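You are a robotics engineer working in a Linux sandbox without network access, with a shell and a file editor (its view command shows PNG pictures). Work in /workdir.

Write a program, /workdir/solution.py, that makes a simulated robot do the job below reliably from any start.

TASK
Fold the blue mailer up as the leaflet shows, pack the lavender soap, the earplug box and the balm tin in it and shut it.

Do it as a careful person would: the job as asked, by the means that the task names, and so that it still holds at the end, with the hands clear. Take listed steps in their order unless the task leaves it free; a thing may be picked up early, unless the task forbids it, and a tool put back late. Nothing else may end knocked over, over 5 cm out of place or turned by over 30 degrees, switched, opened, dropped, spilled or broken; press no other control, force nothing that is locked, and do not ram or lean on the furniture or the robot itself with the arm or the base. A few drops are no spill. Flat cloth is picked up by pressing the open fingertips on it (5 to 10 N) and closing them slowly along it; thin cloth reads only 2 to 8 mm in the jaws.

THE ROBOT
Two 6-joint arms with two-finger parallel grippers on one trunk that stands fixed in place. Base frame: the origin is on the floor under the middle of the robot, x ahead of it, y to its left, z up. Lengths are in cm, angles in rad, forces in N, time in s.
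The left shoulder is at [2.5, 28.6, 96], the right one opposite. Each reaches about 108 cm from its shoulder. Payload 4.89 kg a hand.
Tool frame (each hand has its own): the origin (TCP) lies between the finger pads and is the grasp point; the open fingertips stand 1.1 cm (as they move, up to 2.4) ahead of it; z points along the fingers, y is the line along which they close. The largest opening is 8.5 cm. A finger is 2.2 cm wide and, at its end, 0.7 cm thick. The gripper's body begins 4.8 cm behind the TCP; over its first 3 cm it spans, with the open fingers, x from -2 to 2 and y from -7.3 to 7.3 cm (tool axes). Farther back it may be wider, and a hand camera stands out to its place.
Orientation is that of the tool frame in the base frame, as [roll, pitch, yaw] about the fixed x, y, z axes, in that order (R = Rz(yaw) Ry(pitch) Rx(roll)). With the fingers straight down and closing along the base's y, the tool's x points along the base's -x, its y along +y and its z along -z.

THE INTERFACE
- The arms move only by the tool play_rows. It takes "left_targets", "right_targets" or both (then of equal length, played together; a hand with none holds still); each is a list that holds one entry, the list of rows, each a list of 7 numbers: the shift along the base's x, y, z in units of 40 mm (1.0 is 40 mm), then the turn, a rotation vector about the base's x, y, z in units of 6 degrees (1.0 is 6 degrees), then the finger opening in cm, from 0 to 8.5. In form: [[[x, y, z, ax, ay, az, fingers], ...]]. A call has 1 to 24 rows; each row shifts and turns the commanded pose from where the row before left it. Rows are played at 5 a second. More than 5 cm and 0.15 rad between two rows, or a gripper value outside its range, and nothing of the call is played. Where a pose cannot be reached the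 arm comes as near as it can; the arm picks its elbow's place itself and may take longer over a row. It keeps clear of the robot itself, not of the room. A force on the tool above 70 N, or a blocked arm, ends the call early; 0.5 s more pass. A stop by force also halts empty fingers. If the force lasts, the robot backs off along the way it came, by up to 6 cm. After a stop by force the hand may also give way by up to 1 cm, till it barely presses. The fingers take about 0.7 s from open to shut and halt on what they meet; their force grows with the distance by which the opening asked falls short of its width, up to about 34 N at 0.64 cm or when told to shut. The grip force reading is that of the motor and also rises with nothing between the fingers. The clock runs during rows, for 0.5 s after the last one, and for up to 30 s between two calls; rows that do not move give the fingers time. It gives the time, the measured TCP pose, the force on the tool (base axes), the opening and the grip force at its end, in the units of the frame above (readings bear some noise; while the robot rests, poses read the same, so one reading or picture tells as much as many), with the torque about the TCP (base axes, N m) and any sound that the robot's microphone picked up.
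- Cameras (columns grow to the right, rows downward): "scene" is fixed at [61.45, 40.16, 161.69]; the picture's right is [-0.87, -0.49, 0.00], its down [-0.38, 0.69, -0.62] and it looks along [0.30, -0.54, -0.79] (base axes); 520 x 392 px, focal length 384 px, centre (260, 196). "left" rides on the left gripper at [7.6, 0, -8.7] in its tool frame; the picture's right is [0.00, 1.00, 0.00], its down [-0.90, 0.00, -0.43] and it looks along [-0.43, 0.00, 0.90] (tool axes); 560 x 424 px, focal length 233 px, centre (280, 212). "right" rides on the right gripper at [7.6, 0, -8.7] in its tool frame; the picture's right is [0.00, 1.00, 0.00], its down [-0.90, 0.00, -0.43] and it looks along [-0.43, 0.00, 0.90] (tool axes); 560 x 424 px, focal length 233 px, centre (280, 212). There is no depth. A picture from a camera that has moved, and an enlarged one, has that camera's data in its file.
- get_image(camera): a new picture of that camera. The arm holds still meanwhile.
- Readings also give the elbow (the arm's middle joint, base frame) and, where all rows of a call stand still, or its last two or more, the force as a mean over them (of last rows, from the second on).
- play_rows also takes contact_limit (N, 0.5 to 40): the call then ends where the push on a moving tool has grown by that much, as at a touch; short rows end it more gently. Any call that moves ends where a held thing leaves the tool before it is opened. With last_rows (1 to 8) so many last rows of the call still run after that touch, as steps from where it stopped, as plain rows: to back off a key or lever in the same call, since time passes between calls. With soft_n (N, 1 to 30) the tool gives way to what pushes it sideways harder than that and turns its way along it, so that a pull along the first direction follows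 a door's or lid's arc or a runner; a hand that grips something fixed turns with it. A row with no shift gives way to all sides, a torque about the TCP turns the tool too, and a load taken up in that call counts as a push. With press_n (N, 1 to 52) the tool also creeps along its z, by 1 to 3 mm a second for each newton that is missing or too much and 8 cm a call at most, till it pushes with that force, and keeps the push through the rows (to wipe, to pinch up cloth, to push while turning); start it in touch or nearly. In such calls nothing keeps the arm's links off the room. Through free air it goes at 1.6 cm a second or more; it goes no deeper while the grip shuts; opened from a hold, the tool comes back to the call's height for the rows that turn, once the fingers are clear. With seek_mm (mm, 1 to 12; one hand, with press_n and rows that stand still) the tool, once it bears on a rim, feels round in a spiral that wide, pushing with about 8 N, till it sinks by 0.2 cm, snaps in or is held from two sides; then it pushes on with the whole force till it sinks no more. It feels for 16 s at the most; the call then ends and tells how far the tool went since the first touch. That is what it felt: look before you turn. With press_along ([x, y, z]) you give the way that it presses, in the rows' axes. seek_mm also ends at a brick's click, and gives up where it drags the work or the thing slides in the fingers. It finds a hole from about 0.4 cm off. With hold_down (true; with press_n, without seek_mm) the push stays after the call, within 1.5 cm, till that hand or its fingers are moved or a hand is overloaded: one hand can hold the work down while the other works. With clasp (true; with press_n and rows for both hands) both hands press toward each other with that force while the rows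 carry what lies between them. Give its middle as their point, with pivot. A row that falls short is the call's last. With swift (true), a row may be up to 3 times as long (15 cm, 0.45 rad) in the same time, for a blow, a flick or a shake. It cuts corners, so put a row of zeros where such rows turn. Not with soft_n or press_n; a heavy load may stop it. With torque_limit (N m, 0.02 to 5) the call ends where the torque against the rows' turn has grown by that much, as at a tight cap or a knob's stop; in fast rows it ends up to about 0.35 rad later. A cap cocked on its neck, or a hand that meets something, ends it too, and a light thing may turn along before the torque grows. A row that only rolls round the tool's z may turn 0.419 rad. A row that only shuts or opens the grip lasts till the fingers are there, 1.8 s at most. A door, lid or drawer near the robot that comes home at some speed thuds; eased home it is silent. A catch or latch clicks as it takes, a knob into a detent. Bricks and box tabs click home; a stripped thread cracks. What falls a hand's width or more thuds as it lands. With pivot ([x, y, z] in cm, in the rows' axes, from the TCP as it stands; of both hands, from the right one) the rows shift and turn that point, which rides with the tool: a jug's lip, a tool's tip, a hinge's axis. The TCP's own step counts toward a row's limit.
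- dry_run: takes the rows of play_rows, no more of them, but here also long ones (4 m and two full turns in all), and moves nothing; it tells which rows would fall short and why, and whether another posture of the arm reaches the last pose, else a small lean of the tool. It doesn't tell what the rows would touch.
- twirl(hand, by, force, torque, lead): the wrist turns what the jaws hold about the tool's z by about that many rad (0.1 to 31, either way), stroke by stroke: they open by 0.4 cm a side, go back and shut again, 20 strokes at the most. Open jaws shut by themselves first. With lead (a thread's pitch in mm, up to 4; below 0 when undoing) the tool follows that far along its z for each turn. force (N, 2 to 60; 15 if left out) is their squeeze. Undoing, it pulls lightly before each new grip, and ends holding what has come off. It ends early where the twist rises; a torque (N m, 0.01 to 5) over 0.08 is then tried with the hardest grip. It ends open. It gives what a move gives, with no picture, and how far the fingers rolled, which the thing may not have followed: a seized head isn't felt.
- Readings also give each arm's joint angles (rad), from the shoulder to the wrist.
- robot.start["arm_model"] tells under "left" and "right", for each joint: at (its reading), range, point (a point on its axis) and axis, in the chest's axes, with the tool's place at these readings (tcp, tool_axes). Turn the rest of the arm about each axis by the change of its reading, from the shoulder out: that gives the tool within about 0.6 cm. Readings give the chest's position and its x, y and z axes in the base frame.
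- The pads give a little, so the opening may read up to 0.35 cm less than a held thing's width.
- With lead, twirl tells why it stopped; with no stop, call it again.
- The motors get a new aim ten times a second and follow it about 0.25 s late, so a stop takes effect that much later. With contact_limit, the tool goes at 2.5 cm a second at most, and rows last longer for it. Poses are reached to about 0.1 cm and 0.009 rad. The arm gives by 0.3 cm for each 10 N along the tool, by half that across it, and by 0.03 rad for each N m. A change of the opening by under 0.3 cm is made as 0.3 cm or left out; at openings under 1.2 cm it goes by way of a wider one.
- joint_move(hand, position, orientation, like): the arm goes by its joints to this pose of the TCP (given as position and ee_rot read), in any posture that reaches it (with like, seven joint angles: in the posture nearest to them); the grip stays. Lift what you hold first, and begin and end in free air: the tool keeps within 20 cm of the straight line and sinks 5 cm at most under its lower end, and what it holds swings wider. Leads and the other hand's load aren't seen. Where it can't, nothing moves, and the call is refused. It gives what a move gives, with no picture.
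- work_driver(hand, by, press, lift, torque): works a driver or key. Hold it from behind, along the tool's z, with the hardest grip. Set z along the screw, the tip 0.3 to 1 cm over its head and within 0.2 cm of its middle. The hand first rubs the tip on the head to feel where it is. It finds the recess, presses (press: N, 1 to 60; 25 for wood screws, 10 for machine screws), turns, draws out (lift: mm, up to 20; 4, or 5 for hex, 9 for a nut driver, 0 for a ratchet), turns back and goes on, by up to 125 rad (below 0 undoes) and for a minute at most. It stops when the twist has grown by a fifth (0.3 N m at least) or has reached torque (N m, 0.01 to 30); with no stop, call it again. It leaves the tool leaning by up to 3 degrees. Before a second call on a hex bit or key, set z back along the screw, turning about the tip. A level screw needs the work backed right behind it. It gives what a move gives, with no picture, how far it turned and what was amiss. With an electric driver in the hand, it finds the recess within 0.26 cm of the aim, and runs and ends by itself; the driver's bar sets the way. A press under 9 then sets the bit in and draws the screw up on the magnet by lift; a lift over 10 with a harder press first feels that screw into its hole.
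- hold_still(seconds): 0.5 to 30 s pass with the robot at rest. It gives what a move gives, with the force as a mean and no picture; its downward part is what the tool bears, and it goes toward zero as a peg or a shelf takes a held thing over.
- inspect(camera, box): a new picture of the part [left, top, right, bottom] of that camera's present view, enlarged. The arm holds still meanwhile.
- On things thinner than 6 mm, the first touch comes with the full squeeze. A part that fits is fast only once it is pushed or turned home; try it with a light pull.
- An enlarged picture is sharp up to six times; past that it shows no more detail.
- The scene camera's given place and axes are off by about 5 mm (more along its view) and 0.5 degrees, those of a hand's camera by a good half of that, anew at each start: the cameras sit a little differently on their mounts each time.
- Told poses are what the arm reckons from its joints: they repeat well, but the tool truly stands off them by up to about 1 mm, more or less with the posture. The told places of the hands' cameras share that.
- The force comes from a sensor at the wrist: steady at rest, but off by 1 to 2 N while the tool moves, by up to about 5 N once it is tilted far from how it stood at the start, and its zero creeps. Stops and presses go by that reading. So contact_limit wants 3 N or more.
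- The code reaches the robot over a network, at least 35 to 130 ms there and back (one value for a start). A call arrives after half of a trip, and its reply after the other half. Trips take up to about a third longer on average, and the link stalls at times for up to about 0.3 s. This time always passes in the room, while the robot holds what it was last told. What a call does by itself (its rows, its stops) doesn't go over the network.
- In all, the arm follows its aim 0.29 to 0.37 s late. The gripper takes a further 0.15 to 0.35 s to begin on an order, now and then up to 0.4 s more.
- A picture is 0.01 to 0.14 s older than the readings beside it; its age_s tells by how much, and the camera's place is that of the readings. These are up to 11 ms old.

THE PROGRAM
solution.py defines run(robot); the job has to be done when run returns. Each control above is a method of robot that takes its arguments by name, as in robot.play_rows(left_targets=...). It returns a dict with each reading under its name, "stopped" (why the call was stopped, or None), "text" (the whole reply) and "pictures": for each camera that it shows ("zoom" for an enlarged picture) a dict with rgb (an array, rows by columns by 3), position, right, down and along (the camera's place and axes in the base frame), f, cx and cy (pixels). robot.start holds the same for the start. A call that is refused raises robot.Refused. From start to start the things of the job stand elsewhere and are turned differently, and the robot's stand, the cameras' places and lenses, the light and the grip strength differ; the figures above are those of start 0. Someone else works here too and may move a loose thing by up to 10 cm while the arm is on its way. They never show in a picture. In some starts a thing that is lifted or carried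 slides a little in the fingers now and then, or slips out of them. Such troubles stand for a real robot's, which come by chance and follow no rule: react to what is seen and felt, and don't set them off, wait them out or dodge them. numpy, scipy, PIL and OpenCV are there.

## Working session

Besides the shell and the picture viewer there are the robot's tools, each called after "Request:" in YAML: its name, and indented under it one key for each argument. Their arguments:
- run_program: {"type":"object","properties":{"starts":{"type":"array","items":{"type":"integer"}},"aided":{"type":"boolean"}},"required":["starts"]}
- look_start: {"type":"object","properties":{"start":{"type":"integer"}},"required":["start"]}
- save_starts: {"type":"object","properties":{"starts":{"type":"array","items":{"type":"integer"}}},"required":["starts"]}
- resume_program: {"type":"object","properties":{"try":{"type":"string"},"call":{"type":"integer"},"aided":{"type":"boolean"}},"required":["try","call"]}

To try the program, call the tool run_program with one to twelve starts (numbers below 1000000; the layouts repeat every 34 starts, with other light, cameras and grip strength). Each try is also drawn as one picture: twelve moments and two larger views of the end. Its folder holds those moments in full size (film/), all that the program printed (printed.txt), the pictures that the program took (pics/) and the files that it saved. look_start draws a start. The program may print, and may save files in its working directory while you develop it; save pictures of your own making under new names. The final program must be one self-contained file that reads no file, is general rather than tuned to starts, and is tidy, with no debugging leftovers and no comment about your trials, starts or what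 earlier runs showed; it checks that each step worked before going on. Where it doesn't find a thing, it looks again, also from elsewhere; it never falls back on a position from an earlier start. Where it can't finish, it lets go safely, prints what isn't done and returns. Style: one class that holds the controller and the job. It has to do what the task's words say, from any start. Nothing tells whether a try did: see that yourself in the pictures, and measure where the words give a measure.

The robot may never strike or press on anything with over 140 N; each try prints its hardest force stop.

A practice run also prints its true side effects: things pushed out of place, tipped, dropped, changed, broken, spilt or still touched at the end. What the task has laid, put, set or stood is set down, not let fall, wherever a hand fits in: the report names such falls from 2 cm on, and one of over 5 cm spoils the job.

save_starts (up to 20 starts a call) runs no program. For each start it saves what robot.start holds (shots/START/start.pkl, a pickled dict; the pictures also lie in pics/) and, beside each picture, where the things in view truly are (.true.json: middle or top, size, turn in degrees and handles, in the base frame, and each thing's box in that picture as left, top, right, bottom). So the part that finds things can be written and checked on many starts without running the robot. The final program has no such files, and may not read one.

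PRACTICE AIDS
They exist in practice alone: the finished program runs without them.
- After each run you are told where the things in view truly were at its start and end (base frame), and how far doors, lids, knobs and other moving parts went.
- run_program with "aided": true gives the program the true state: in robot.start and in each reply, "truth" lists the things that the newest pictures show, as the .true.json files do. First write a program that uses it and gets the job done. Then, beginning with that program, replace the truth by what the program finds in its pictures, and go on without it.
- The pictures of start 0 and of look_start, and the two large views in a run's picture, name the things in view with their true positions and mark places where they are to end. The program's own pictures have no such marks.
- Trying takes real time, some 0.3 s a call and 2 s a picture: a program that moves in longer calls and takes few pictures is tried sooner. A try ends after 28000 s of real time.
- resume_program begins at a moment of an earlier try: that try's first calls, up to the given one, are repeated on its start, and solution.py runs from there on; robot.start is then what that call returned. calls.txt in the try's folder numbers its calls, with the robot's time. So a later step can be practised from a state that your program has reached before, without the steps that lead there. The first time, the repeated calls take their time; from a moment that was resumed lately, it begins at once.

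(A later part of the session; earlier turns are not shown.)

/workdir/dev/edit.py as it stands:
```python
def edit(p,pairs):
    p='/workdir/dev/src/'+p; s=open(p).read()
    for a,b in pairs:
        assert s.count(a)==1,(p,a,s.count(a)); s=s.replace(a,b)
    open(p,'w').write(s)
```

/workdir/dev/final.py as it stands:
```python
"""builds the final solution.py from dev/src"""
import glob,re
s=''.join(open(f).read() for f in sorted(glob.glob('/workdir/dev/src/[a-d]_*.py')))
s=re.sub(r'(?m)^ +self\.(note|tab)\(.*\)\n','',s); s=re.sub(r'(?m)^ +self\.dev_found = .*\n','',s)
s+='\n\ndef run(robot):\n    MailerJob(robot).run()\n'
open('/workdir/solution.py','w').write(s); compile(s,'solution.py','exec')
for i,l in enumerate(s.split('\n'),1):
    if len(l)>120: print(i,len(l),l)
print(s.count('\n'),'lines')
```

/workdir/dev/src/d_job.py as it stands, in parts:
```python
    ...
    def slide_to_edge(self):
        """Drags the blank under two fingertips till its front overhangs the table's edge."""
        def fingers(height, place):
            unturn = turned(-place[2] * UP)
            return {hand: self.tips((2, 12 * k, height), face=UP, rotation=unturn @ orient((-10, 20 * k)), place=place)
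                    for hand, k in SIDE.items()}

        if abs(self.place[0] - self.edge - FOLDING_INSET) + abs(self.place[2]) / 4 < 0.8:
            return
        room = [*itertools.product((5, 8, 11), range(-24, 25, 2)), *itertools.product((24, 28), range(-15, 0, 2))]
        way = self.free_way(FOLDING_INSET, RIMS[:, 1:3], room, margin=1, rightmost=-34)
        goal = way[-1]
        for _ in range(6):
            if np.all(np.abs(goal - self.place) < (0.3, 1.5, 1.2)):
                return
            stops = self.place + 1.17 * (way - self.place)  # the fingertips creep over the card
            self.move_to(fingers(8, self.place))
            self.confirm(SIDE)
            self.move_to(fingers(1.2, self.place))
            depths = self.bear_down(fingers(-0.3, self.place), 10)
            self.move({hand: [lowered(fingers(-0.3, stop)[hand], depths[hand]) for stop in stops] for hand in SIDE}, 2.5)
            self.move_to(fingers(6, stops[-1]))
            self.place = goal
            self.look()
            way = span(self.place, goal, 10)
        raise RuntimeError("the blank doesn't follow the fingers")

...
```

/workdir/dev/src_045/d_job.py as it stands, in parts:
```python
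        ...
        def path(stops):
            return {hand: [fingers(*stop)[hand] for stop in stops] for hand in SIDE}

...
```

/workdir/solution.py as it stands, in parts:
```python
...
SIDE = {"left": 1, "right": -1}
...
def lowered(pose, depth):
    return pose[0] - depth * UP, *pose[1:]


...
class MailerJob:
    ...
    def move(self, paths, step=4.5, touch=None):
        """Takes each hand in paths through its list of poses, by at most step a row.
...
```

```bash
cd /workdir; python3 - <<'E'
import sys; sys.path.insert(0,'/workdir/dev')
from edit import edit
edit('d_job.py',[('''            self.move({hand: [lowered(fingers(-0.3, stop)[hand], depths[hand]) for stop in stops] for hand in SIDE}, 2.5)
''','''            drag = {hand: [lowered(fingers(-0.3, stop)[hand], depths[hand]) for stop in stops] for hand in SIDE}
            self.move(drag, 2.5)
''')])
E
python3 dev/final.py; echo 'def run(robot): Dev(robot).go(0,9)' | dev/mk2.sh
```

```text
1369 lines
```

Request:
run_program:
  starts: [363,232,236]
  aided: true

```text
start 363: the program ran to its end; ended at 461 s after 223 calls; force stops 0; side effects: none; picture: runs/053_start363/film.png
truly, at the start (base frame, cm): blue mailer middle [75.9, -14.5, 74.1], turned -115.0 degrees; lavender soap middle [73.8, 18.9, 75.8], turned 170.0 degrees; blue mailer inside top [76.3, -14.7, 74.3], turned -115.0 degrees; earplug box middle [72.3, 10.3, 75.7], turned 170.0 degrees; balm tin middle [75.3, -53.6, 75.7], turned -11.0 degrees; blue mailer right inner wall middle [67.2, -33.0, 74.1], turned to 0.0 degrees (shut 90.0, open 0.0); blue mailer right wall top middle [68.9, -29.3, 74.1], turned to 0.0 degrees (shut 90.0, open 0.0); blue mailer right outer wall middle [70.7, -25.6,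 74.1], turned to -0.0 degrees (shut 90.0, open 0.0); blue mailer right back ear middle [79.5, -27.6, 74.1], turned to -0.0 degrees (shut 90.0, open 0.0); small cork mat middle [75.3, -53.6, 74.4], turned 79.0 degrees; long cork mat middle [73.1, 14.8, 74.4], turned -100.0 degrees; blue mailer right lid wing middle [87.6, -31.2, 74.1], turned to 0.0 degrees (shut 90.0, open 0.0); blue mailer right front ear middle [63.5, -20.0, 74.1], turned to -0.0 degrees (shut 90.0, open 0.0); blue mailer back wall middle [84.1, -18.4, 74.1], turned to -0.0 degrees (shut 90.0, open 0.0); blue mailer left front ear middle [72.3, -1.5, 74.1], turned to -0.0 degrees (shut 90.0, open 0.0); blue mailer lid middle [92.1, -22.2, 74.1], turned to -0.0 degrees (shut 90.0, open 0.0)
truly, at the end (base frame, cm): blue mailer middle [69.9, -13.0, 74.1], turned -90.0 degrees; lavender soap middle [70.3, -13.0, 75.2], turned 179.0 degrees; blue mailer inside top [70.3, -13.0, 74.3], turned -90.0 degrees; earplug box middle [70.3, -13.1, 76.9], turned 180.0 degrees; balm tin middle [70.2, -12.8, 78.6], turned -11.0 degrees; blue mailer right lid wing middle [75.0, -23.0, 86.7], turned to 0.0 degrees (shut 90.0, open 0.0); blue mailer left lid wing middle [75.0, -3.0, 86.7], turned to 0.0 degrees (shut 90.0, open 0.0); long cork mat middle [73.1, 14.8, 74.4], turned -100.0 degrees; blue mailer right wall top middle [69.9, -21.0, 81.8], turned to 93.8 degrees (shut 90.0, open 0.0); blue mailer left wall top middle [69.9, -5.0, 81.8], turned to 90.6 degrees (shut 90.0, open 0.0); blue mailer right outer wall middle [69.9, -21.4, 78.0], turned to 89.7 degrees (shut 90.0, open 0.0); small cork mat middle [75.3, -53.6, 74.4], turned 79.0 degrees; blue mailer tuck flap middle [74.9, -13.0, 95.3], turned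 to 1.0 degrees (shut 90.0, open 0.0); blue mailer right front ear middle [67.0, -21.0, 77.9], turned to 89.5 degrees (shut 90.0, open 0.0); blue mailer left outer wall middle [69.9, -4.7, 78.0], turned to 89.6 degrees (shut 90.0, open 0.0); blue mailer right inner wall middle [69.9, -20.6, 78.0], turned to 85.7 degrees (shut 90.0, open 0.0)
truly, parts that move: blue mailer right inner wall turns from 90 (shut) to 0 (open) degrees: 0 at the start, 0 to 100.2 on the way, 85.7 at the end; blue mailer right wall top turns from 90 (shut) to 0 (open) degrees: 0 at the start, 0 to 98.6 on the way, 93.8 at the end; blue mailer right outer wall turns from 90 (shut) to 0 (open) degrees: -0 at the start, -0 to 90.2 on the way, 89.7 at the end; blue mailer right back ear turns from 90 (shut) to 0 (open) degrees: -0 at the start, -2.6 to 165 on the way, 89.5 at the end; blue mailer right lid wing turns from 90 (shut) to 0 (open) degrees: 0 at the start, 0 to 0 on the way, 0 at the end; blue mailer right front ear turns from 90 (shut) to 0 (open) degrees: -0 at the start, -1.2 to 172 on the way, 89.5 at the end; blue mailer back wall turns from 90 (shut) to 0 (open) degrees: -0 at the start, -0.9 to 135.9 on the way, 89.4 at the end; blue mailer left front ear turns from 90 (shut) to 0 (open) degrees: -0 at the start, -1.2 to 164.3 on the way, 89.5 at the end
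The mailer is folded, packed and shut.

start 232: the program ran to its end; ended at 468 s after 227 calls; force stops 0; side effects: none; picture: runs/053_start232/film.png
truly, at the start (base frame, cm): blue mailer middle [75.6, -5.3, 74.1], turned -118.0 degrees; lavender soap middle [74.4, 30.2, 75.8], turned -108.0 degrees; blue mailer inside top [76.0, -5.5, 74.3], turned -118.0 degrees; earplug box middle [82.7, 27.5, 75.7], turned -108.0 degrees; balm tin middle [80.6, -36.1, 75.7], turned -40.0 degrees; blue mailer right inner wall middle [66.1, -23.4, 74.1], turned to 0.0 degrees (shut 90.0, open 0.0); blue mailer right wall top middle [68.0, -19.8, 74.1], turned to 0.0 degrees (shut 90.0, open 0.0); small cork mat middle [80.6, -36.1, 74.4], turned 50.0 degrees; blue mailer right outer wall middle [70.0, -16.1, 74.1], turned to -0.0 degrees (shut 90.0, open 0.0); blue mailer right back ear middle [78.7, -18.5, 74.1], turned to -0.0 degrees (shut 90.0, open 0.0); blue mailer right lid wing middle [86.7, -22.4, 74.1], turned to 0.0 degrees (shut 90.0, open 0.0); blue mailer right front ear middle [63.0, -10.3, 74.1], turned to -0.0 degrees (shut 90.0, open 0.0); blue mailer back wall middle [83.6, -9.5, 74.1], turned to -0.0 degrees (shut 90.0, open 0.0); blue mailer left front ear middle [72.6, 7.9, 74.1], turned to -0.0 degrees (shut 90.0, open 0.0); long cork mat middle [78.4, 28.9, 74.4], turned -18.0 degrees; blue mailer lid middle [91.5, -13.6, 74.1], turned to -0.0 degrees (shut 90.0, open 0.0)
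truly, at the end (base frame, cm): blue mailer middle [64.7, -4.0, 74.1], turned -90.0 degrees; lavender soap middle [65.0, -4.1, 75.2], turned 179.0 degrees; blue mailer inside top [65.1, -4.0, 74.3], turned -90.0 degrees; earplug box middle [65.1, -4.2, 76.9], turned 179.0 degrees; balm tin middle [65.2, -3.8, 78.6], turned -39.0 degrees; blue mailer right lid wing middle [69.9, -14.0, 86.7], turned to 0.0 degrees (shut 90.0, open 0.0); blue mailer left lid wing middle [69.9, 6.0, 86.7], turned to 0.0 degrees (shut 90.0, open 0.0); blue mailer right wall top middle [64.7, -12.0, 81.8], turned to 93.1 degrees (shut 90.0, open 0.0); blue mailer left wall top middle [64.7, 4.0, 81.8], turned to 91.2 degrees (shut 90.0, open 0.0); blue mailer right outer wall middle [64.7, -12.4, 78.0], turned to 89.7 degrees (shut 90.0, open 0.0); blue mailer tuck flap middle [69.8, -4.0, 95.3], turned to 1.0 degrees (shut 90.0, open 0.0); blue mailer left outer wall middle [64.7, 4.3, 78.0], turned to 89.7 degrees (shut 90.0, open 0.0); blue mailer right front ear middle [61.8, -12.0, 77.9], turned to 89.8 degrees (shut 90.0, open 0.0); blue mailer right inner wall middle [64.7, -11.6, 78.1], turned to 86.3 degrees (shut 90.0, open 0.0); blue mailer left front ear middle [61.9, 4.0, 77.9], turned to 90.0 degrees (shut 90.0, open 0.0); blue mailer right back ear middle [67.6, -12.0, 77.9], turned to 89.7 degrees (shut 90.0, open 0.0)
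truly, parts that move: blue mailer right inner wall turns from 90 (shut) to 0 (open) degrees: 0 at the start, 0 to 99.9 on the way, 86.3 at the end; blue mailer right wall top turns from 90 (shut) to 0 (open) degrees: 0 at the start, 0 to 99.3 on the way, 93.1 at the end; blue mailer right outer wall turns from 90 (shut) to 0 (open) degrees: -0 at the start, -0 to 90.3 on the way, 89.7 at the end; blue mailer right back ear turns from 90 (shut) to 0 (open) degrees: -0 at the start, -2 to 161.7 on the way, 89.7 at the end; blue mailer right lid wing turns from 90 (shut) to 0 (open) degrees: 0 at the start, 0 to 0 on the way, 0 at the end; blue mailer right front ear turns from 90 (shut) to 0 (open) degrees: -0 at the start, -0 to 172 on the way, 89.8 at the end; blue mailer back wall turns from 90 (shut) to 0 (open) degrees: -0 at the start, -0.8 to 135.5 on the way, 89.4 at the end; blue mailer left front ear turns from 90 (shut) to 0 (open) degrees: -0 at the start, -0 to 165.8 on the way, 90 at the end
The mailer is folded, packed and shut.

start 236: the program ran to its end; ended at 463 s after 212 calls; force stops 0; side effects: none; picture: runs/053_start236/film.png
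truly, at the start (base frame, cm): blue mailer middle [71.5, -18.6, 74.1], turned -94.0 degrees; lavender soap middle [86.4, 17.9, 75.8], turned 117.0 degrees; blue mailer inside top [71.9, -18.6, 74.3], turned -94.0 degrees; earplug box middle [78.6, 13.9, 75.7], turned 117.0 degrees; balm tin middle [92.3, -49.4, 75.7], turned -24.0 degrees; blue mailer right wall top middle [70.4, -35.0, 74.1], turned to 0.0 degrees (shut 90.0, open 0.0); blue mailer right inner wall middle [70.2, -39.0, 74.1], turned to 0.0 degrees (shut 90.0, open 0.0); blue mailer right outer wall middle [70.7, -30.8, 74.1], turned to -0.0 degrees (shut 90.0, open 0.0); blue mailer right front ear middle [62.0, -28.3, 74.1], turned to -0.0 degrees (shut 90.0, open 0.0); blue mailer right back ear middle [79.7, -29.5, 74.1], turned to -0.0 degrees (shut 90.0, open 0.0); blue mailer front wall middle [62.6, -18.0, 74.1], turned to -0.0 degrees (shut 90.0, open 0.0); blue mailer back wall middle [80.5, -19.2, 74.1], turned to -0.0 degrees (shut 90.0, open 0.0); blue mailer right lid wing middle [88.5, -29.8, 74.1], turned to 0.0 degrees (shut 90.0, open 0.0); blue mailer left inner wall middle [72.9, 1.8, 74.2], turned to -0.0 degrees (shut 90.0, open 0.0); blue mailer left front ear middle [63.4, -7.8, 74.1], turned to -0.0 degrees (shut 90.0, open 0.0); blue mailer lid middle [89.3, -19.8, 74.1], turned to -0.0 degrees (shut 90.0, open 0.0)
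truly, at the end (base frame, cm): blue mailer middle [69.9, -10.9, 74.1], turned -90.0 degrees; lavender soap middle [70.1, -11.3, 75.2], turned -180.0 degrees; blue mailer inside top [70.3, -10.9, 74.3], turned -90.0 degrees; earplug box middle [70.1, -11.2, 76.9], turned -180.0 degrees; balm tin middle [70.3, -10.8, 78.6], turned -25.0 degrees; blue mailer left lid wing middle [75.0, -0.9, 86.7], turned to 0.0 degrees (shut 90.0, open 0.0); blue mailer right lid wing middle [75.2, -20.9, 86.7], turned to 0.0 degrees (shut 90.0, open 0.0); blue mailer right wall top middle [70.0, -19.0, 81.8], turned to 92.5 degrees (shut 90.0, open 0.0); blue mailer left wall top middle [69.9, -2.9, 81.8], turned to 91.3 degrees (shut 90.0, open 0.0); long cork mat middle [82.7, 16.0, 74.4], turned -153.0 degrees; blue mailer tuck flap middle [75.0, -10.9, 95.3], turned to 1.0 degrees (shut 90.0, open 0.0); blue mailer right outer wall middle [70.0, -19.3, 78.0], turned to 89.7 degrees (shut 90.0, open 0.0); blue mailer left outer wall middle [69.9, -2.6, 78.0], turned to 89.6 degrees (shut 90.0, open 0.0); blue mailer right front ear middle [67.1, -19.0, 77.9], turned to 89.5 degrees (shut 90.0, open 0.0); blue mailer left front ear middle [67.0, -3.0, 77.9], turned to 89.5 degrees (shut 90.0, open 0.0); blue mailer right inner wall middle [70.0, -18.6, 78.1], turned to 87.0 degrees (shut 90.0, open 0.0)
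truly, parts that move: blue mailer right wall top turns from 90 (shut) to 0 (open) degrees: 0 at the start, 0 to 98.6 on the way, 92.5 at the end; blue mailer right inner wall turns from 90 (shut) to 0 (open) degrees: 0 at the start, 0 to 99.6 on the way, 87 at the end; blue mailer right outer wall turns from 90 (shut) to 0 (open) degrees: -0 at the start, -0 to 90.1 on the way, 89.7 at the end; blue mailer right front ear turns from 90 (shut) to 0 (open) degrees: -0 at the start, -1.9 to 172 on the way, 89.5 at the end; blue mailer right back ear turns from 90 (shut) to 0 (open) degrees: -0 at the start, -1.5 to 167.1 on the way, 89.5 at the end; blue mailer front wall turns from 90 (shut) to 0 (open) degrees: -0 at the start, -6.2 to 135.4 on the way, 89.4 at the end; blue mailer back wall turns from 90 (shut) to 0 (open) degrees: -0 at the start, -0.8 to 135.2 on the way, 89.5 at the end; blue mailer right lid wing turns from 90 (shut) to 0 (open) degrees: 0 at the start, 0 to 0 on the way, 0 at the end
The mailer is folded, packed and shut.
```

```bash
cd /workdir; python3 dev/final.py; wc -l solution.py; diff dev/final_052.py solution.py; python3 -c "import ast;ast.parse(open('solution.py').read())"; tail -20 solution.py
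```

```text
1369 lines
1369 solution.py
694,695c694,695
<     def free_place(self, inset, outline, room, margin, rightmost):
<         """Gives a place that far in from the table's edge, as well between the arms as the goods allow.
---
>     def free_way(self, inset, outline, room, margin, rightmost):
>         """Gives a way to a place that far in from the table's edge, as well between the arms as the goods allow.
697c697,698
<         The outline keeps off their mats on the way there, and the room for the hands a margin off the goods."""
---
>         It runs straight or goes sideways first. The outline keeps off the goods' mats all along it, and
>         the room for the hands ends a margin off the goods."""
701,702c702,704
<         def cost(place):
<             swept = np.vstack([laid(outline, self.place + (place - self.place) * share) for share in span(0, 1.1, 8)])
---
>         def cost(way):
>             place = way[-1]
>             swept = np.vstack([laid(outline, stop) for stop in (*way, place + 0.1 * (place - self.place))])
713c715,717
<         return min((vec(self.edge + inset, y, 0) for y in np.arange(rightmost, 4.1)), key=cost)
---
>         ways = (self.place + (vec(self.edge + inset, y, 0) - self.place) * span(0, 1, 10)[:, None] ** lag
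>                 for lag in ((1, 1, 1), (2, 0.5, 2)) for y in np.arange(rightmost, 4.1))
>         return min(ways, key=cost)
725c729,730
<         goal = self.free_place(FOLDING_INSET, RIMS[:, 1:3], room, margin=1, rightmost=-34)
---
>         way = self.free_way(FOLDING_INSET, RIMS[:, 1:3], room, margin=1, rightmost=-34)
>         goal = way[-1]
727,728c732
<             way = goal - self.place
<             if np.all(np.abs(way) < (0.3, 1.5, 1.2)):
---
>             if np.all(np.abs(goal - self.place) < (0.3, 1.5, 1.2)):
730c734
<             end = self.place + 1.17 * way  # the fingertips creep over the card
---
>             stops = self.place + 1.17 * (way - self.place)  # the fingertips creep over the card
735,737c739,741
<             stops = [fingers(-0.3, self.place + (end - self.place) * share) for share in span(0, 1, 10)]
<             self.move({hand: [lowered(stop[hand], depths[hand]) for stop in stops] for hand in SIDE}, 2.5)
<             self.move_to(fingers(6, end))
---
>             drag = {hand: [lowered(fingers(-0.3, stop)[hand], depths[hand]) for stop in stops] for hand in SIDE}
>             self.move(drag, 2.5)
>             self.move_to(fingers(6, stops[-1]))
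739a744
>             way = span(self.place, goal, 10)
991c996
<     def on_sides(self, hands, height, opening):
---
>     def on_sides(self, hands, height, opening, place=None):
993c998,999
<         return {hand: self.tips((-1, 8 * SIDE[hand], height), (-8, 0), opening=opening) for hand in hands}
---
>         return {hand: self.tips((-1, 8 * SIDE[hand], height), (-8, 0), opening=opening, place=place)
>                 for hand in hands}
1029,1030c1035,1037
<         self.place = self.free_place(PACKING_INSET, outline, room, margin=21, rightmost=-29)
<         self.move_to(self.on_sides(SIDE, 4.5, 0), 1.5)
---
>         way = self.free_way(PACKING_INSET, outline, room, margin=21, rightmost=-29)
>         self.move({hand: [self.on_sides(SIDE, 4.5, 0, stop)[hand] for stop in way] for hand in SIDE}, 1.5)
>         self.place = way[-1]
            ("fold the right ears", self.fold_right_ears, walls + right[3:]),
            ("lock the right side", self.lock_right_side, walls + right[:3]),
            ("lock the left side", self.lock_left_side, left[:3]),
            *((f"pack the {name}", partial(self.pack, name), []) for name in GOODS),
            ("crease the flap", self.crease_flap, ["flap"]),
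            *((f"crease the {hand} wing", partial(self.crease_wing, hand), [f"{hand} wing"]) for hand in SIDE),
            ("shut the lid", self.shut, ["lid", "flap"]),
        ]

    def run(self):
        steps = self.steps()
        for index, step in enumerate(steps):
            if not self.attempt(*step):
                print(f"Not done: {', '.join(task for task, _, _ in steps[index:])}.")
                return
        print("The mailer is folded, packed and shut.")


def run(robot):
    MailerJob(robot).run()
```

```bash
cd /workdir; cp solution.py dev/final_054.py; cat solution.py | sed -n 1,460p
```

```text
"""Folds the blue mailer, packs the soap, the earplug box and the balm tin in it and shuts it.

Lengths are in cm, angles in degrees. The mailer's frame has its origin on the table under the middle
of the base: u runs from the front wall to the back wall, v to the left, z up. A hand's pose is
(position of the TCP, rotation, opening) in the robot's base frame.

The blank is folded with its front overhanging the table's edge, where a finger can get under the card.
The card springs back, so each crease is bent well past the angle at which it is to stay.
"""
import itertools
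import re
from functools import partial

import cv2
import numpy as np
from scipy.optimize import least_squares
from scipy.spatial.distance import cdist
from scipy.spatial.transform import Rotation

SIDE = {"left": 1, "right": -1}
OTHER = {"left": "right", "right": "left"}
ENDS = {"front wall": -1, "back wall": 1}
UP = np.array([0.0, 0.0, 1.0])
FINGERS_DOWN = np.diag([-1.0, 1.0, -1.0])
OPEN = 8.5
TRIES = 3  # of each step

TABLE_HEIGHT = 74.0
CARD = 0.3
FOLDING_INSET = 2.9  # of the base's middle from the table's edge
PACKING_INSET = 8.0
MAT = 10.0  # the side of a square under each of the goods that covers its mat

# In the order of packing. Each has a white label on top, in a border of its own hue that is as much
# greener than grey as its tint tells.
GOODS = {
    "lavender soap": {"size": (7.0, 4.8, 1.8), "label": (6.1, 4.0), "round": False, "hue": 270, "tint": -0.25},
    "earplug box": {"size": (5.6, 3.6, 1.7), "label": (4.9, 2.95), "round": False, "hue": 28, "tint": 0.02},
    "balm tin": {"size": (4.3, 4.3, 1.7), "label": (3.45, 3.45), "round": True, "hue": 130, "tint": 0.22},
}


def blank_panels():
    """Gives each panel of the flat blank: its parent, a point on its crease, the way out and its outline."""
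    def whole(half):
        return half + [(u, -v) for u, v in reversed(half)]

    def strip(near, far, half_near, half_far):
        return [(-half_near, near), (half_near, near), (half_far, far), (-half_far, far)]

    ear = [(5.45, 8.05), (12.6, 8.05), (12.5, 10.3), (11.1, 12.75), (5.9, 12.75), (5.5, 12.4)]
    wing = [(13.1, 7.3), (22.2, 7.3), (19.85, 14.05), (17.4, 14.05), (15.8, 12.6), (14.8, 11.5), (13.8, 9.9),
            (13.3, 8.6)]
    panels = {
        "base": (None, (0, 0), (1, 0), whole([(-5.15, 8.3), (5.15, 8.3)])),
        "front wall": ("base", (-5.15, 0), (-1, 0),
                       whole([(-11.85, 0.3), (-12.3, 0.9), (-12.85, 1.05), (-12.85, 8.05), (-5.15, 8.05)])),
        "back wall": ("base", (5.15, 0), (1, 0), whole([(5.15, 8.05), (12.9, 8.05)])),
        "lid": ("back wall", (12.9, 0), (1, 0), whole([(12.9, 7.3), (22.85, 7.3)])),
        "flap": ("lid", (22.85, 0), (1, 0),
                 whole([(22.85, 6.8), (27.6, 6.8), (28.7, 6.47), (29.62, 5.55), (29.95, 4.4)])),
    }
    for side, k in SIDE.items():
        for name, parent, crease, outline in [
            ("front ear", "front wall", 8.05, [(-u, v) for u, v in ear]),
            ("back ear", "back wall", 8.05, ear),
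            ("wing", "lid", 7.3, wing),
            ("outer wall", "base", 8.3, strip(8.3, 16.1, 5.3, 5.3)),
            ("wall top", f"{side} outer wall", 16.1, strip(16.1, 16.7, 4.95, 4.95)),
            ("inner wall", f"{side} wall top", 16.7, strip(16.7, 24.25, 4.95, 4.6)),
        ]:
            panels[f"{side} {name}"] = (parent, (0, k * crease), (0, k), [(u, k * v) for u, v in outline])
    return panels


PANELS = blank_panels()
SIDE_PANELS = ("outer wall", "wall top", "inner wall", "front ear", "back ear")


def blank_samples():
    """Gives the corners, points along the outer rims and points within the faces, as rows (panel, u, v, ...).

    A rim's row also holds the way out of its panel."""
    corners, rims, faces = [], [], []
    for index, (parent, _, away, outline) in enumerate(PANELS.values()):
        outline = np.float32(outline)
        sense = np.sign(cv2.contourArea(outline, oriented=True))
        corners += [(index, *corner) for corner in outline]
        for a, b in zip(outline, np.roll(outline, -1, axis=0)):
            length = np.linalg.norm(b - a)
            out = sense * np.array([b[1] - a[1], a[0] - b[0]]) / length
            count = 0 if parent and out @ away < -0.999 else int(length / 0.7)
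            rims += [(index, *(a + (b - a) * (i + 0.5) / count), *out) for i in range(count)]
        grid = [np.arange(low + 0.8, high, 2.0) for low, high in zip(outline.min(0), outline.max(0))]
        faces += [(index, u, v) for u, v in itertools.product(*grid)
                  if cv2.pointPolygonTest(outline, (float(u), float(v)), False) > 0]
    return np.array(corners), np.array(rims), np.array(faces)


CORNERS, RIMS, FACES = blank_samples()


def vec(*values):
    return np.array(values, float)


def unit(vector):
    return np.asarray(vector, float) / np.linalg.norm(vector)


def sind(angle):
    return np.sin(np.radians(angle))


def cosd(angle):
    return np.cos(np.radians(angle))


def wrap(angle, period=360):
    return (angle + period / 2) % period - period / 2


def span(start, end, count):
    """Gives even steps from start, which is left out, to end."""
    return np.linspace(start, end, count + 1)[1:]


def turned(rotation_vector):
    return Rotation.from_rotvec(rotation_vector, degrees=True).as_matrix()


def turn_between(before, after):
    return Rotation.from_matrix(after @ before.T).as_rotvec(degrees=True)


def orient(lean=(0, 0), yaw=0):
    """Gives the rotation of a hand whose body leans toward +x and +y; at yaw 0 its camera faces the robot."""
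    return turned([-lean[1], lean[0], 0]) @ turned(yaw * UP) @ FINGERS_DOWN


def lean_and_yaw(rotation):
    body = -rotation[:, 2]
    level = max(np.hypot(body[0], body[1]), 1e-9)
    lean = body[:2] / level * np.degrees(np.arctan2(level, body[2]))
    rest = orient(lean).T @ rotation
    return lean, -np.degrees(np.arctan2(rest[1, 0], rest[0, 0]))


def lowered(pose, depth):
    return pose[0] - depth * UP, *pose[1:]


def finger_reach(opening):
    """Gives how far the fingertips stand ahead of the TCP."""
    return np.sqrt(5.75 ** 2 - (opening / 2 - 0.57) ** 2) - 3.32


def box_gap(points, place, size):
    """Gives how near points come to a rectangle of that size at an x, y and yaw; below 0 if within it."""
    beyond = np.abs((points - place[:2]) @ turned(place[2] * UP)[:2, :2]) - vec(*size[:2]) / 2
    return np.min(np.linalg.norm(np.maximum(beyond, 0), axis=1) + np.minimum(beyond.max(axis=1), 0))


def arm_posture(hand, position, rotation):
    """Gives the places of the arm's joints for a pose, the yaw that they add up to and whether it is in easy reach."""
    k = SIDE[hand]
    shoulder, z = vec(6, 42 * k, 96), rotation[:, 2]
    wrist = position - 24.2 * z
    x, y, _ = wrist - shoulder
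    heading = np.degrees(np.arctan2(y, x) + np.arcsin(13.4 * k / np.hypot(x, y)))
    ahead, across = vec(cosd(heading), sind(heading), 0), vec(-sind(heading), cosd(heading), 0)
    link = unit(np.cross(z, across))
    knuckle = wrist - 10 * link
    out, up = (knuckle - shoulder) @ ahead, knuckle[2] - shoulder[2]
    bend = np.arccos(np.clip((out ** 2 + up ** 2 - 42.5 ** 2 - 39.2 ** 2) / (2 * 42.5 * 39.2), -1, 1))
    lift = np.arctan2(out, up) - np.arctan2(39.2 * np.sin(bend), 42.5 + 39.2 * np.cos(bend))
    elbow = shoulder + 42.5 * (np.sin(lift) * ahead + np.cos(lift) * UP)
    roll = np.degrees(np.arctan2(-rotation[:, 0] @ np.cross(z, link), -rotation[:, 0] @ link))
    easy = np.hypot(out, up) < 81.4 and bend < 2.66 and knuckle[0] > 22.5 and abs(z @ across) < 0.97 and abs(roll) < 172
    aside = 13.4 * k * across
    return {"forearm": [wrist, knuckle, knuckle + aside, elbow], "upper arm": [shoulder - aside, elbow - aside],
            "yaw": heading - roll, "easy": easy}


def arm_spheres(hand, pose):
    """Gives rows (x, y, z, radius) that cover the fingers (the first ten), the hand and the arm."""
    position, rotation, opening = pose
    tip, half = finger_reach(opening), opening / 2
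    finger = [(half + 0.4, tip - 0.9, 1.1), (half + 0.7, tip - 2.6, 1.3), (half + 1.2, tip - 4.5, 1.7),
              (3 + half / 2, -4.2, 2), (4.6, -6.3, 2.2)]
    body = [(0, -8.5, 4), (0, -12, 4.4), (0, -16, 4.4), (0, -20, 4.8),
            (8, -9.2, 2.2), (5, -11, 1.5), (-4.5, -10.5, 2.2)]
    spheres = np.array([(0, k * y, z, r) for k in (1, -1) for y, z, r in finger] + [(x, 0, z, r) for x, z, r in body])
    spheres[:, :3] = position + spheres[:, :3] @ rotation.T
    posture = arm_posture(hand, position, rotation)
    joints = posture["forearm"]
    forearm = [(*(a + (b - a) * i / count), 5 if i else 5.8)
               for a, b, count in zip(joints, joints[1:], (2, 2, 7)) for i in range(count)]
    upper_arm = [(*point, 8) for point in np.linspace(*posture["upper arm"], 8)]
    return np.vstack([spheres, forearm, upper_arm])


def sphere_gap(these, those):
    return np.min(cdist(these[:, :3], those[:, :3]) - these[:, 3:] - those[:, 3])


def project(picture, points):
    """Gives the columns and rows at which points show in a picture."""
    local = (points - picture["position"]) @ picture["axes"]
    depth = np.maximum(local[..., 2:], 1e-3)
    return picture["f"] * local[..., :2] / depth + picture["centre"]


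def on_level(picture, pixels, z):
    """Gives the x and y at which pixels' rays meet a level plane."""
    rays = np.c_[(pixels - picture["centre"]) / picture["f"], np.ones(len(pixels))] @ picture["axes"].T
    return picture["position"][:2] + rays[:, :2] * (z - picture["position"][2]) / np.minimum(rays[:, 2:], -1e-3)


def sample(image, pixels, outside=0.0):
    """Gives an image's values at an array (m, n, 2) of places between its pixels."""
    pixels = np.float32(np.clip(pixels, -1e4, 1e4))
    return cv2.remap(image, pixels[..., 0], pixels[..., 1], cv2.INTER_LINEAR, borderValue=outside)


def panel_frames(place, table, angles):
    """Gives the rotations and shifts that take each panel from the flat blank to the base frame."""
    frames = {None: (turned(place[2] * UP), vec(place[0], place[1], table + CARD / 2))}
    for (name, (parent, crease, out, _)), angle in zip(PANELS.items(), angles):
        rotation, shift = frames[parent]
        crease, out = vec(*crease, 0), vec(*out, 0)
        along = vec(out[1], -out[0], 0)
        fold = (np.outer(along, along) + np.outer(cosd(angle) * out + sind(angle) * UP, out)
                + np.outer(cosd(angle) * UP - sind(angle) * out, UP))
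        frames[name] = (rotation @ fold, shift + rotation @ (crease - fold @ crease))
    return tuple(np.array([frames[name][i] for name in PANELS]) for i in (0, 1))


def panel_points(frames, samples, eye):
    """Gives where rows (panel, u, v) lie, each on the face of its panel that is turned to the eye."""
    rotations, shifts = (part[samples[:, 0].astype(int)] for part in frames)
    points = shifts + rotations[:, :, 0] * samples[:, 1:2] + rotations[:, :, 1] * samples[:, 2:3]
    normals = rotations[:, :, 2]
    return points + normals * CARD / 2 * np.sign(np.sum((eye - points) * normals, axis=1, keepdims=True))


def silhouette(picture, frames):
    mask = np.zeros(picture["card"].shape, np.float32)
    points = panel_points(frames, CORNERS, picture["position"])
    ahead = (points - picture["position"]) @ picture["axes"][:, 2] > 1
    pixels = project(picture, points)
    for index in range(len(PANELS)):
        own = CORNERS[:, 0] == index
        if ahead[own].all():
            cv2.fillPoly(mask, [np.int32(pixels[own] * 8)], 1.0, shift=3)
    return mask


class MailerJob:
    """Holds the arms' controller, what is known of the table and the mailer, and the steps of the job.

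    A step that finds something amiss raises RuntimeError."""

    def __init__(self, robot):
        self.robot = robot
        self.reading = dict(robot.start)
        self.aim = {hand: self.pose(hand) for hand in SIDE}
        self.mounts = {hand: np.zeros(6) for hand in SIDE}  # each camera's shift and turn on its mount
        self.table = TABLE_HEIGHT
        self.edge = 0.0
        self.place = np.zeros(3)  # the mailer's x, y and turn
        self.angles = dict.fromkeys(PANELS, 0.0)
        self.ear_gap = 0.15  # the u at which the tips of the ears are pinched
        self.goods = {}  # x, y, top and yaw of those that were seen on the table
        self.stack = CARD  # the height to which the tray is filled
        self.clicks = 0
        self.clicks_before = {}  # how many had been heard when each side was first rolled in

    # ----- Control -----

    def call(self, control, **arguments):
        reply = getattr(self.robot, control)(**arguments)
        self.reading.update(reply)
        self.clicks += len(re.findall(r"heard:.*click", reply["text"]))
        return reply

    def wait(self, seconds):
        self.call("hold_still", seconds=seconds)

    def pose(self, hand):
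        rotation = Rotation.from_euler("xyz", self.reading[f"{hand}_ee_rot"]).as_matrix()
        return vec(*self.reading[f"{hand}_position"]), rotation, float(np.clip(self.width(hand), 0, OPEN))

    def width(self, hand):
        return self.reading[f"{hand}_gripper_width"]

    def press(self, hand):
        """Gives the force with which the hand bears down."""
        return self.reading[f"{hand}_ft_force"][2]

    def tips(self, point, lean=(0, 0), yaw=0, opening=0, face=None, rim=None, rotation=None, place=None):
        """Gives the pose that has the middle of the fingertips at a point of the mailer's frame.

        With face, a normal, the fingers are shifted along it till they just touch the plane through the
        point; rim, a direction and a distance, tells where that plane ends."""
        rotation = orient(lean, yaw) if rotation is None else rotation
        point = vec(*point)
        if face is not None:
            back = np.arange(0, 5.01 if rim else 0.7, 0.1)
            half = opening / 2 + np.interp(back, [0, 0.55, 0.6, 3, 5], [0.75, 0.75, 1.4, 1.45, 3.2])
            hull = np.vstack([np.c_[0 * back + x, k * half, -back] for x in (-1.1, 1.1) for k in (-1, 1)]) @ rotation.T
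            if rim:
                hull = hull[hull @ rim[0] <= rim[1]]
            point = point - unit(face) * (hull @ unit(face)).min()
        x, y, turn = self.place if place is None else place
        axes = turned(turn * UP)
        tip = vec(x, y, self.table) + axes @ point
        return tip - axes @ rotation[:, 2] * finger_reach(opening), axes @ rotation, opening

    def inner_pad(self, hand, point, lean, opening):
        """Gives the pose in which the finger nearer to the mailer's middle has its pad's end at the point."""
        rotation = orient(lean)
        return self.tips(vec(*point) + SIDE[hand] * rotation[:, 1] * opening / 2, lean, opening=opening)

    @staticmethod
    def rows_through(starts, paths, step):
        """Cuts the hands' paths into poses a row apart, with yaws that keep the wrists inside their range."""
        def coordinates(hand, pose):
            lean, yaw = lean_and_yaw(pose[1])
            about = arm_posture(hand, *pose[:2])["yaw"]
            return np.r_[pose[0], lean, about + wrap(yaw - about)]

        rows = [{hand: starts[hand] for hand in paths}]
        for index in range(max(map(len, paths.values()))):
            goals = {hand: path[min(index, len(path) - 1)] for hand, path in paths.items()}
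            legs = {hand: (coordinates(hand, rows[-1][hand]), coordinates(hand, goals[hand])) for hand in paths}
            count = 1
            for a, b in legs.values():
                tenth = a + (b - a) / 10
                turn = 10 * np.linalg.norm(turn_between(orient(a[3:5], a[5]), orient(tenth[3:5], tenth[5])))
                count = max(count, int(np.ceil(max(np.linalg.norm((b - a)[:3]) / step, turn / 7.3) - 1e-6)))
            for share in span(0, 1, count):
                between = {hand: a + (b - a) * share for hand, (a, b) in legs.items()}
                rows.append({hand: (c[:3], orient(c[3:5], c[5]), goals[hand][2]) for hand, c in between.items()})
        return rows

    def check_clear(self, poses):
        """Refuses poses that are out of reach, or bring an arm against the table or the other arm."""
        spheres = {hand: arm_spheres(hand, pose) for hand, pose in {**self.aim, **poses}.items()}
        for hand, pose in poses.items():
            x, _, z, radius = spheres[hand][13:].T
            if not arm_posture(hand, *pose[:2])["easy"]:
                raise RuntimeError(f"the {hand} arm can't reach there")
            if np.min(np.hypot(np.maximum(self.edge - x, 0), np.maximum(z - self.table, 0)) - radius) < 1:
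                raise RuntimeError(f"the {hand} arm would meet the table")
        if sphere_gap(*spheres.values()) < -0.5:
            raise RuntimeError("the arms would meet")

    def passes_mailer(self, hand, path):
        """Tells whether a path lies in the hand's reach and keeps well off the mailer."""
        frames = panel_frames(self.place, self.table, self.angles.values())
        card = np.pad(panel_points(frames, np.vstack([RIMS[:, :3], FACES]), 1000 * UP), ((0, 0), (0, 1)))
        poses = (row[hand] for row in self.rows_through({hand: path[0]}, {hand: path}, 2))
        return all(arm_posture(hand, *pose[:2])["easy"] and sphere_gap(arm_spheres(hand, pose), card) > 1.2
                   for pose in poses)

    def move(self, paths, step=4.5, touch=None):
        """Takes each hand in paths through its list of poses, by at most step a row.

        With touch the move ends where the push has grown by that force."""
        for hand in paths:
            unloaded = np.linalg.norm(self.reading[f"{hand}_ft_force"]) < 5
            if unloaded and np.linalg.norm(self.aim[hand][0] - self.pose(hand)[0]) > 0.1:
                self.resync(hand)
        rows = self.rows_through(self.aim, paths, step)
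        for poses in rows[1:]:
            self.check_clear(poses)
        for first in range(0, len(rows) - 1, 24):
            part = rows[first:first + 25]
            arguments = {"contact_limit": touch} if touch else {}
            for hand in paths:
                arguments[f"{hand}_targets"] = [[
                    np.r_[(b[hand][0] - a[hand][0]) / 4, turn_between(a[hand][1], b[hand][1]) / 6, b[hand][2]].tolist()
                    for a, b in zip(part, part[1:])]]
            reply = self.call("play_rows", **arguments)
            self.aim.update(part[-1])
            if reply["stopped"] or "out of reach" in reply["text"]:
                for hand in paths:
                    self.resync(hand)
                lost_hold = re.search(r"row (\d+).*left the tool", str(reply["stopped"]))
                if lost_hold:  # as happens whenever card comes out from between the fingers
                    rest = rows[min(first + int(lost_hold[1]), len(rows) - 1):]
                    self.move({hand: [poses[hand] for poses in rest] for hand in paths}, step, touch)
                elif not (touch and reply["stopped"]):
                    raise RuntimeError(f"a move ended early: {reply['stopped'] or 'out of reach'}")
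                return

    def move_to(self, poses, step=4.5):
        self.move({hand: [pose] for hand, pose in poses.items()}, step)

    def resync(self, hand):
        """Aims on from where the hand is, as the robot does after a stop."""
        self.aim[hand] = (*self.pose(hand)[:2], self.aim[hand][2])

    def push(self, hand, path, step=1.0, limit=12):
        """Takes a hand along a path among the card and gives up where it jams."""
        self.move({hand: path}, step, touch=limit)
        if self.reading["stopped"]:
            raise RuntimeError(f"the {hand} hand is held up")

    def grip(self, hand, opening):
        """Opens or shuts the fingers where they are; gives their width."""
        self.move({hand: [(*self.aim[hand][:2], opening)] * 5})
        return self.width(hand)

    def lookout(self, hand):
        """Gives a pose beside and above the mailer from which the hand's camera sees all of it."""
        k = SIDE[hand]
        return self.tips((-2, k * 26, 24), (0, k * 55), k * 90, place=(*self.place[:2], 0))

    def holds_good(self, hand):
        return self.reading[f"{hand}_grip_force"] > 2 and max(3, self.aim[hand][2] + 0.17) < self.width(hand) < 7.5

    def bear_down(self, poses, force):
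        """Lowers hands onto the card till they hold it down with that force; gives how far under its pose each aims."""
        wanted, depths = {hand: self.press(hand) + force for hand in poses}, dict.fromkeys(poses, 0)
        for _ in range(4):
            self.move({hand: [lowered(pose, depths[hand])] for hand, pose in poses.items()}, 0.5)
            if all(self.press(hand) > wanted[hand] - 2 for hand in poses):
                return depths
            for hand in poses:
                depths[hand] += np.clip((wanted[hand] - self.press(hand)) / 18, 0, 0.35)
        raise RuntimeError("a hand finds nothing to hold down")

    def withdraw(self, hand):
        """Sets down what a hand carries, lets go, backs it out along its fingers and takes it to its lookout."""
        position, rotation, opening = self.aim[hand]
        if np.linalg.norm(position - self.lookout(hand)[0]) < 1:
            return
        if self.holds_good(hand):
            self.move({hand: [(vec(*position[:2], self.table + 1.5), rotation, opening)]}, 0.4, touch=3)
        opening = min(OPEN, self.width(hand) + 1.2) if self.width(hand) > 0.15 else 0
        self.grip(hand, opening)
        position = self.aim[hand][0]
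        back = position - 7 * rotation[:, 2]
        if not arm_posture(hand, back, rotation)["easy"]:
            back = position + 7 * UP
        self.move({hand: [(back, rotation, opening)]}, 2)
        self.move({hand: [(vec(*back[:2], max(back[2], self.table + 20)), rotation, opening), self.lookout(hand)]}, 3)

    # ----- Sight -----

    def picture(self, camera):
        """Takes a picture and marks its pixels: 1 for blue card, -1 for other things, 0 where an arm is."""
        shot = self.call("get_image", camera=camera)["pictures"][camera]
        rgb = np.float32(shot["rgb"])
        axes = np.column_stack([shot["right"], shot["down"], shot["along"]])
        told = {"camera": camera, "told": (vec(*shot["position"]), axes), "rgb": rgb, "f": shot["f"],
                "centre": vec(shot["cx"], shot["cy"]) - 0.5}
        picture = self.mounted(told, self.mounts)
```

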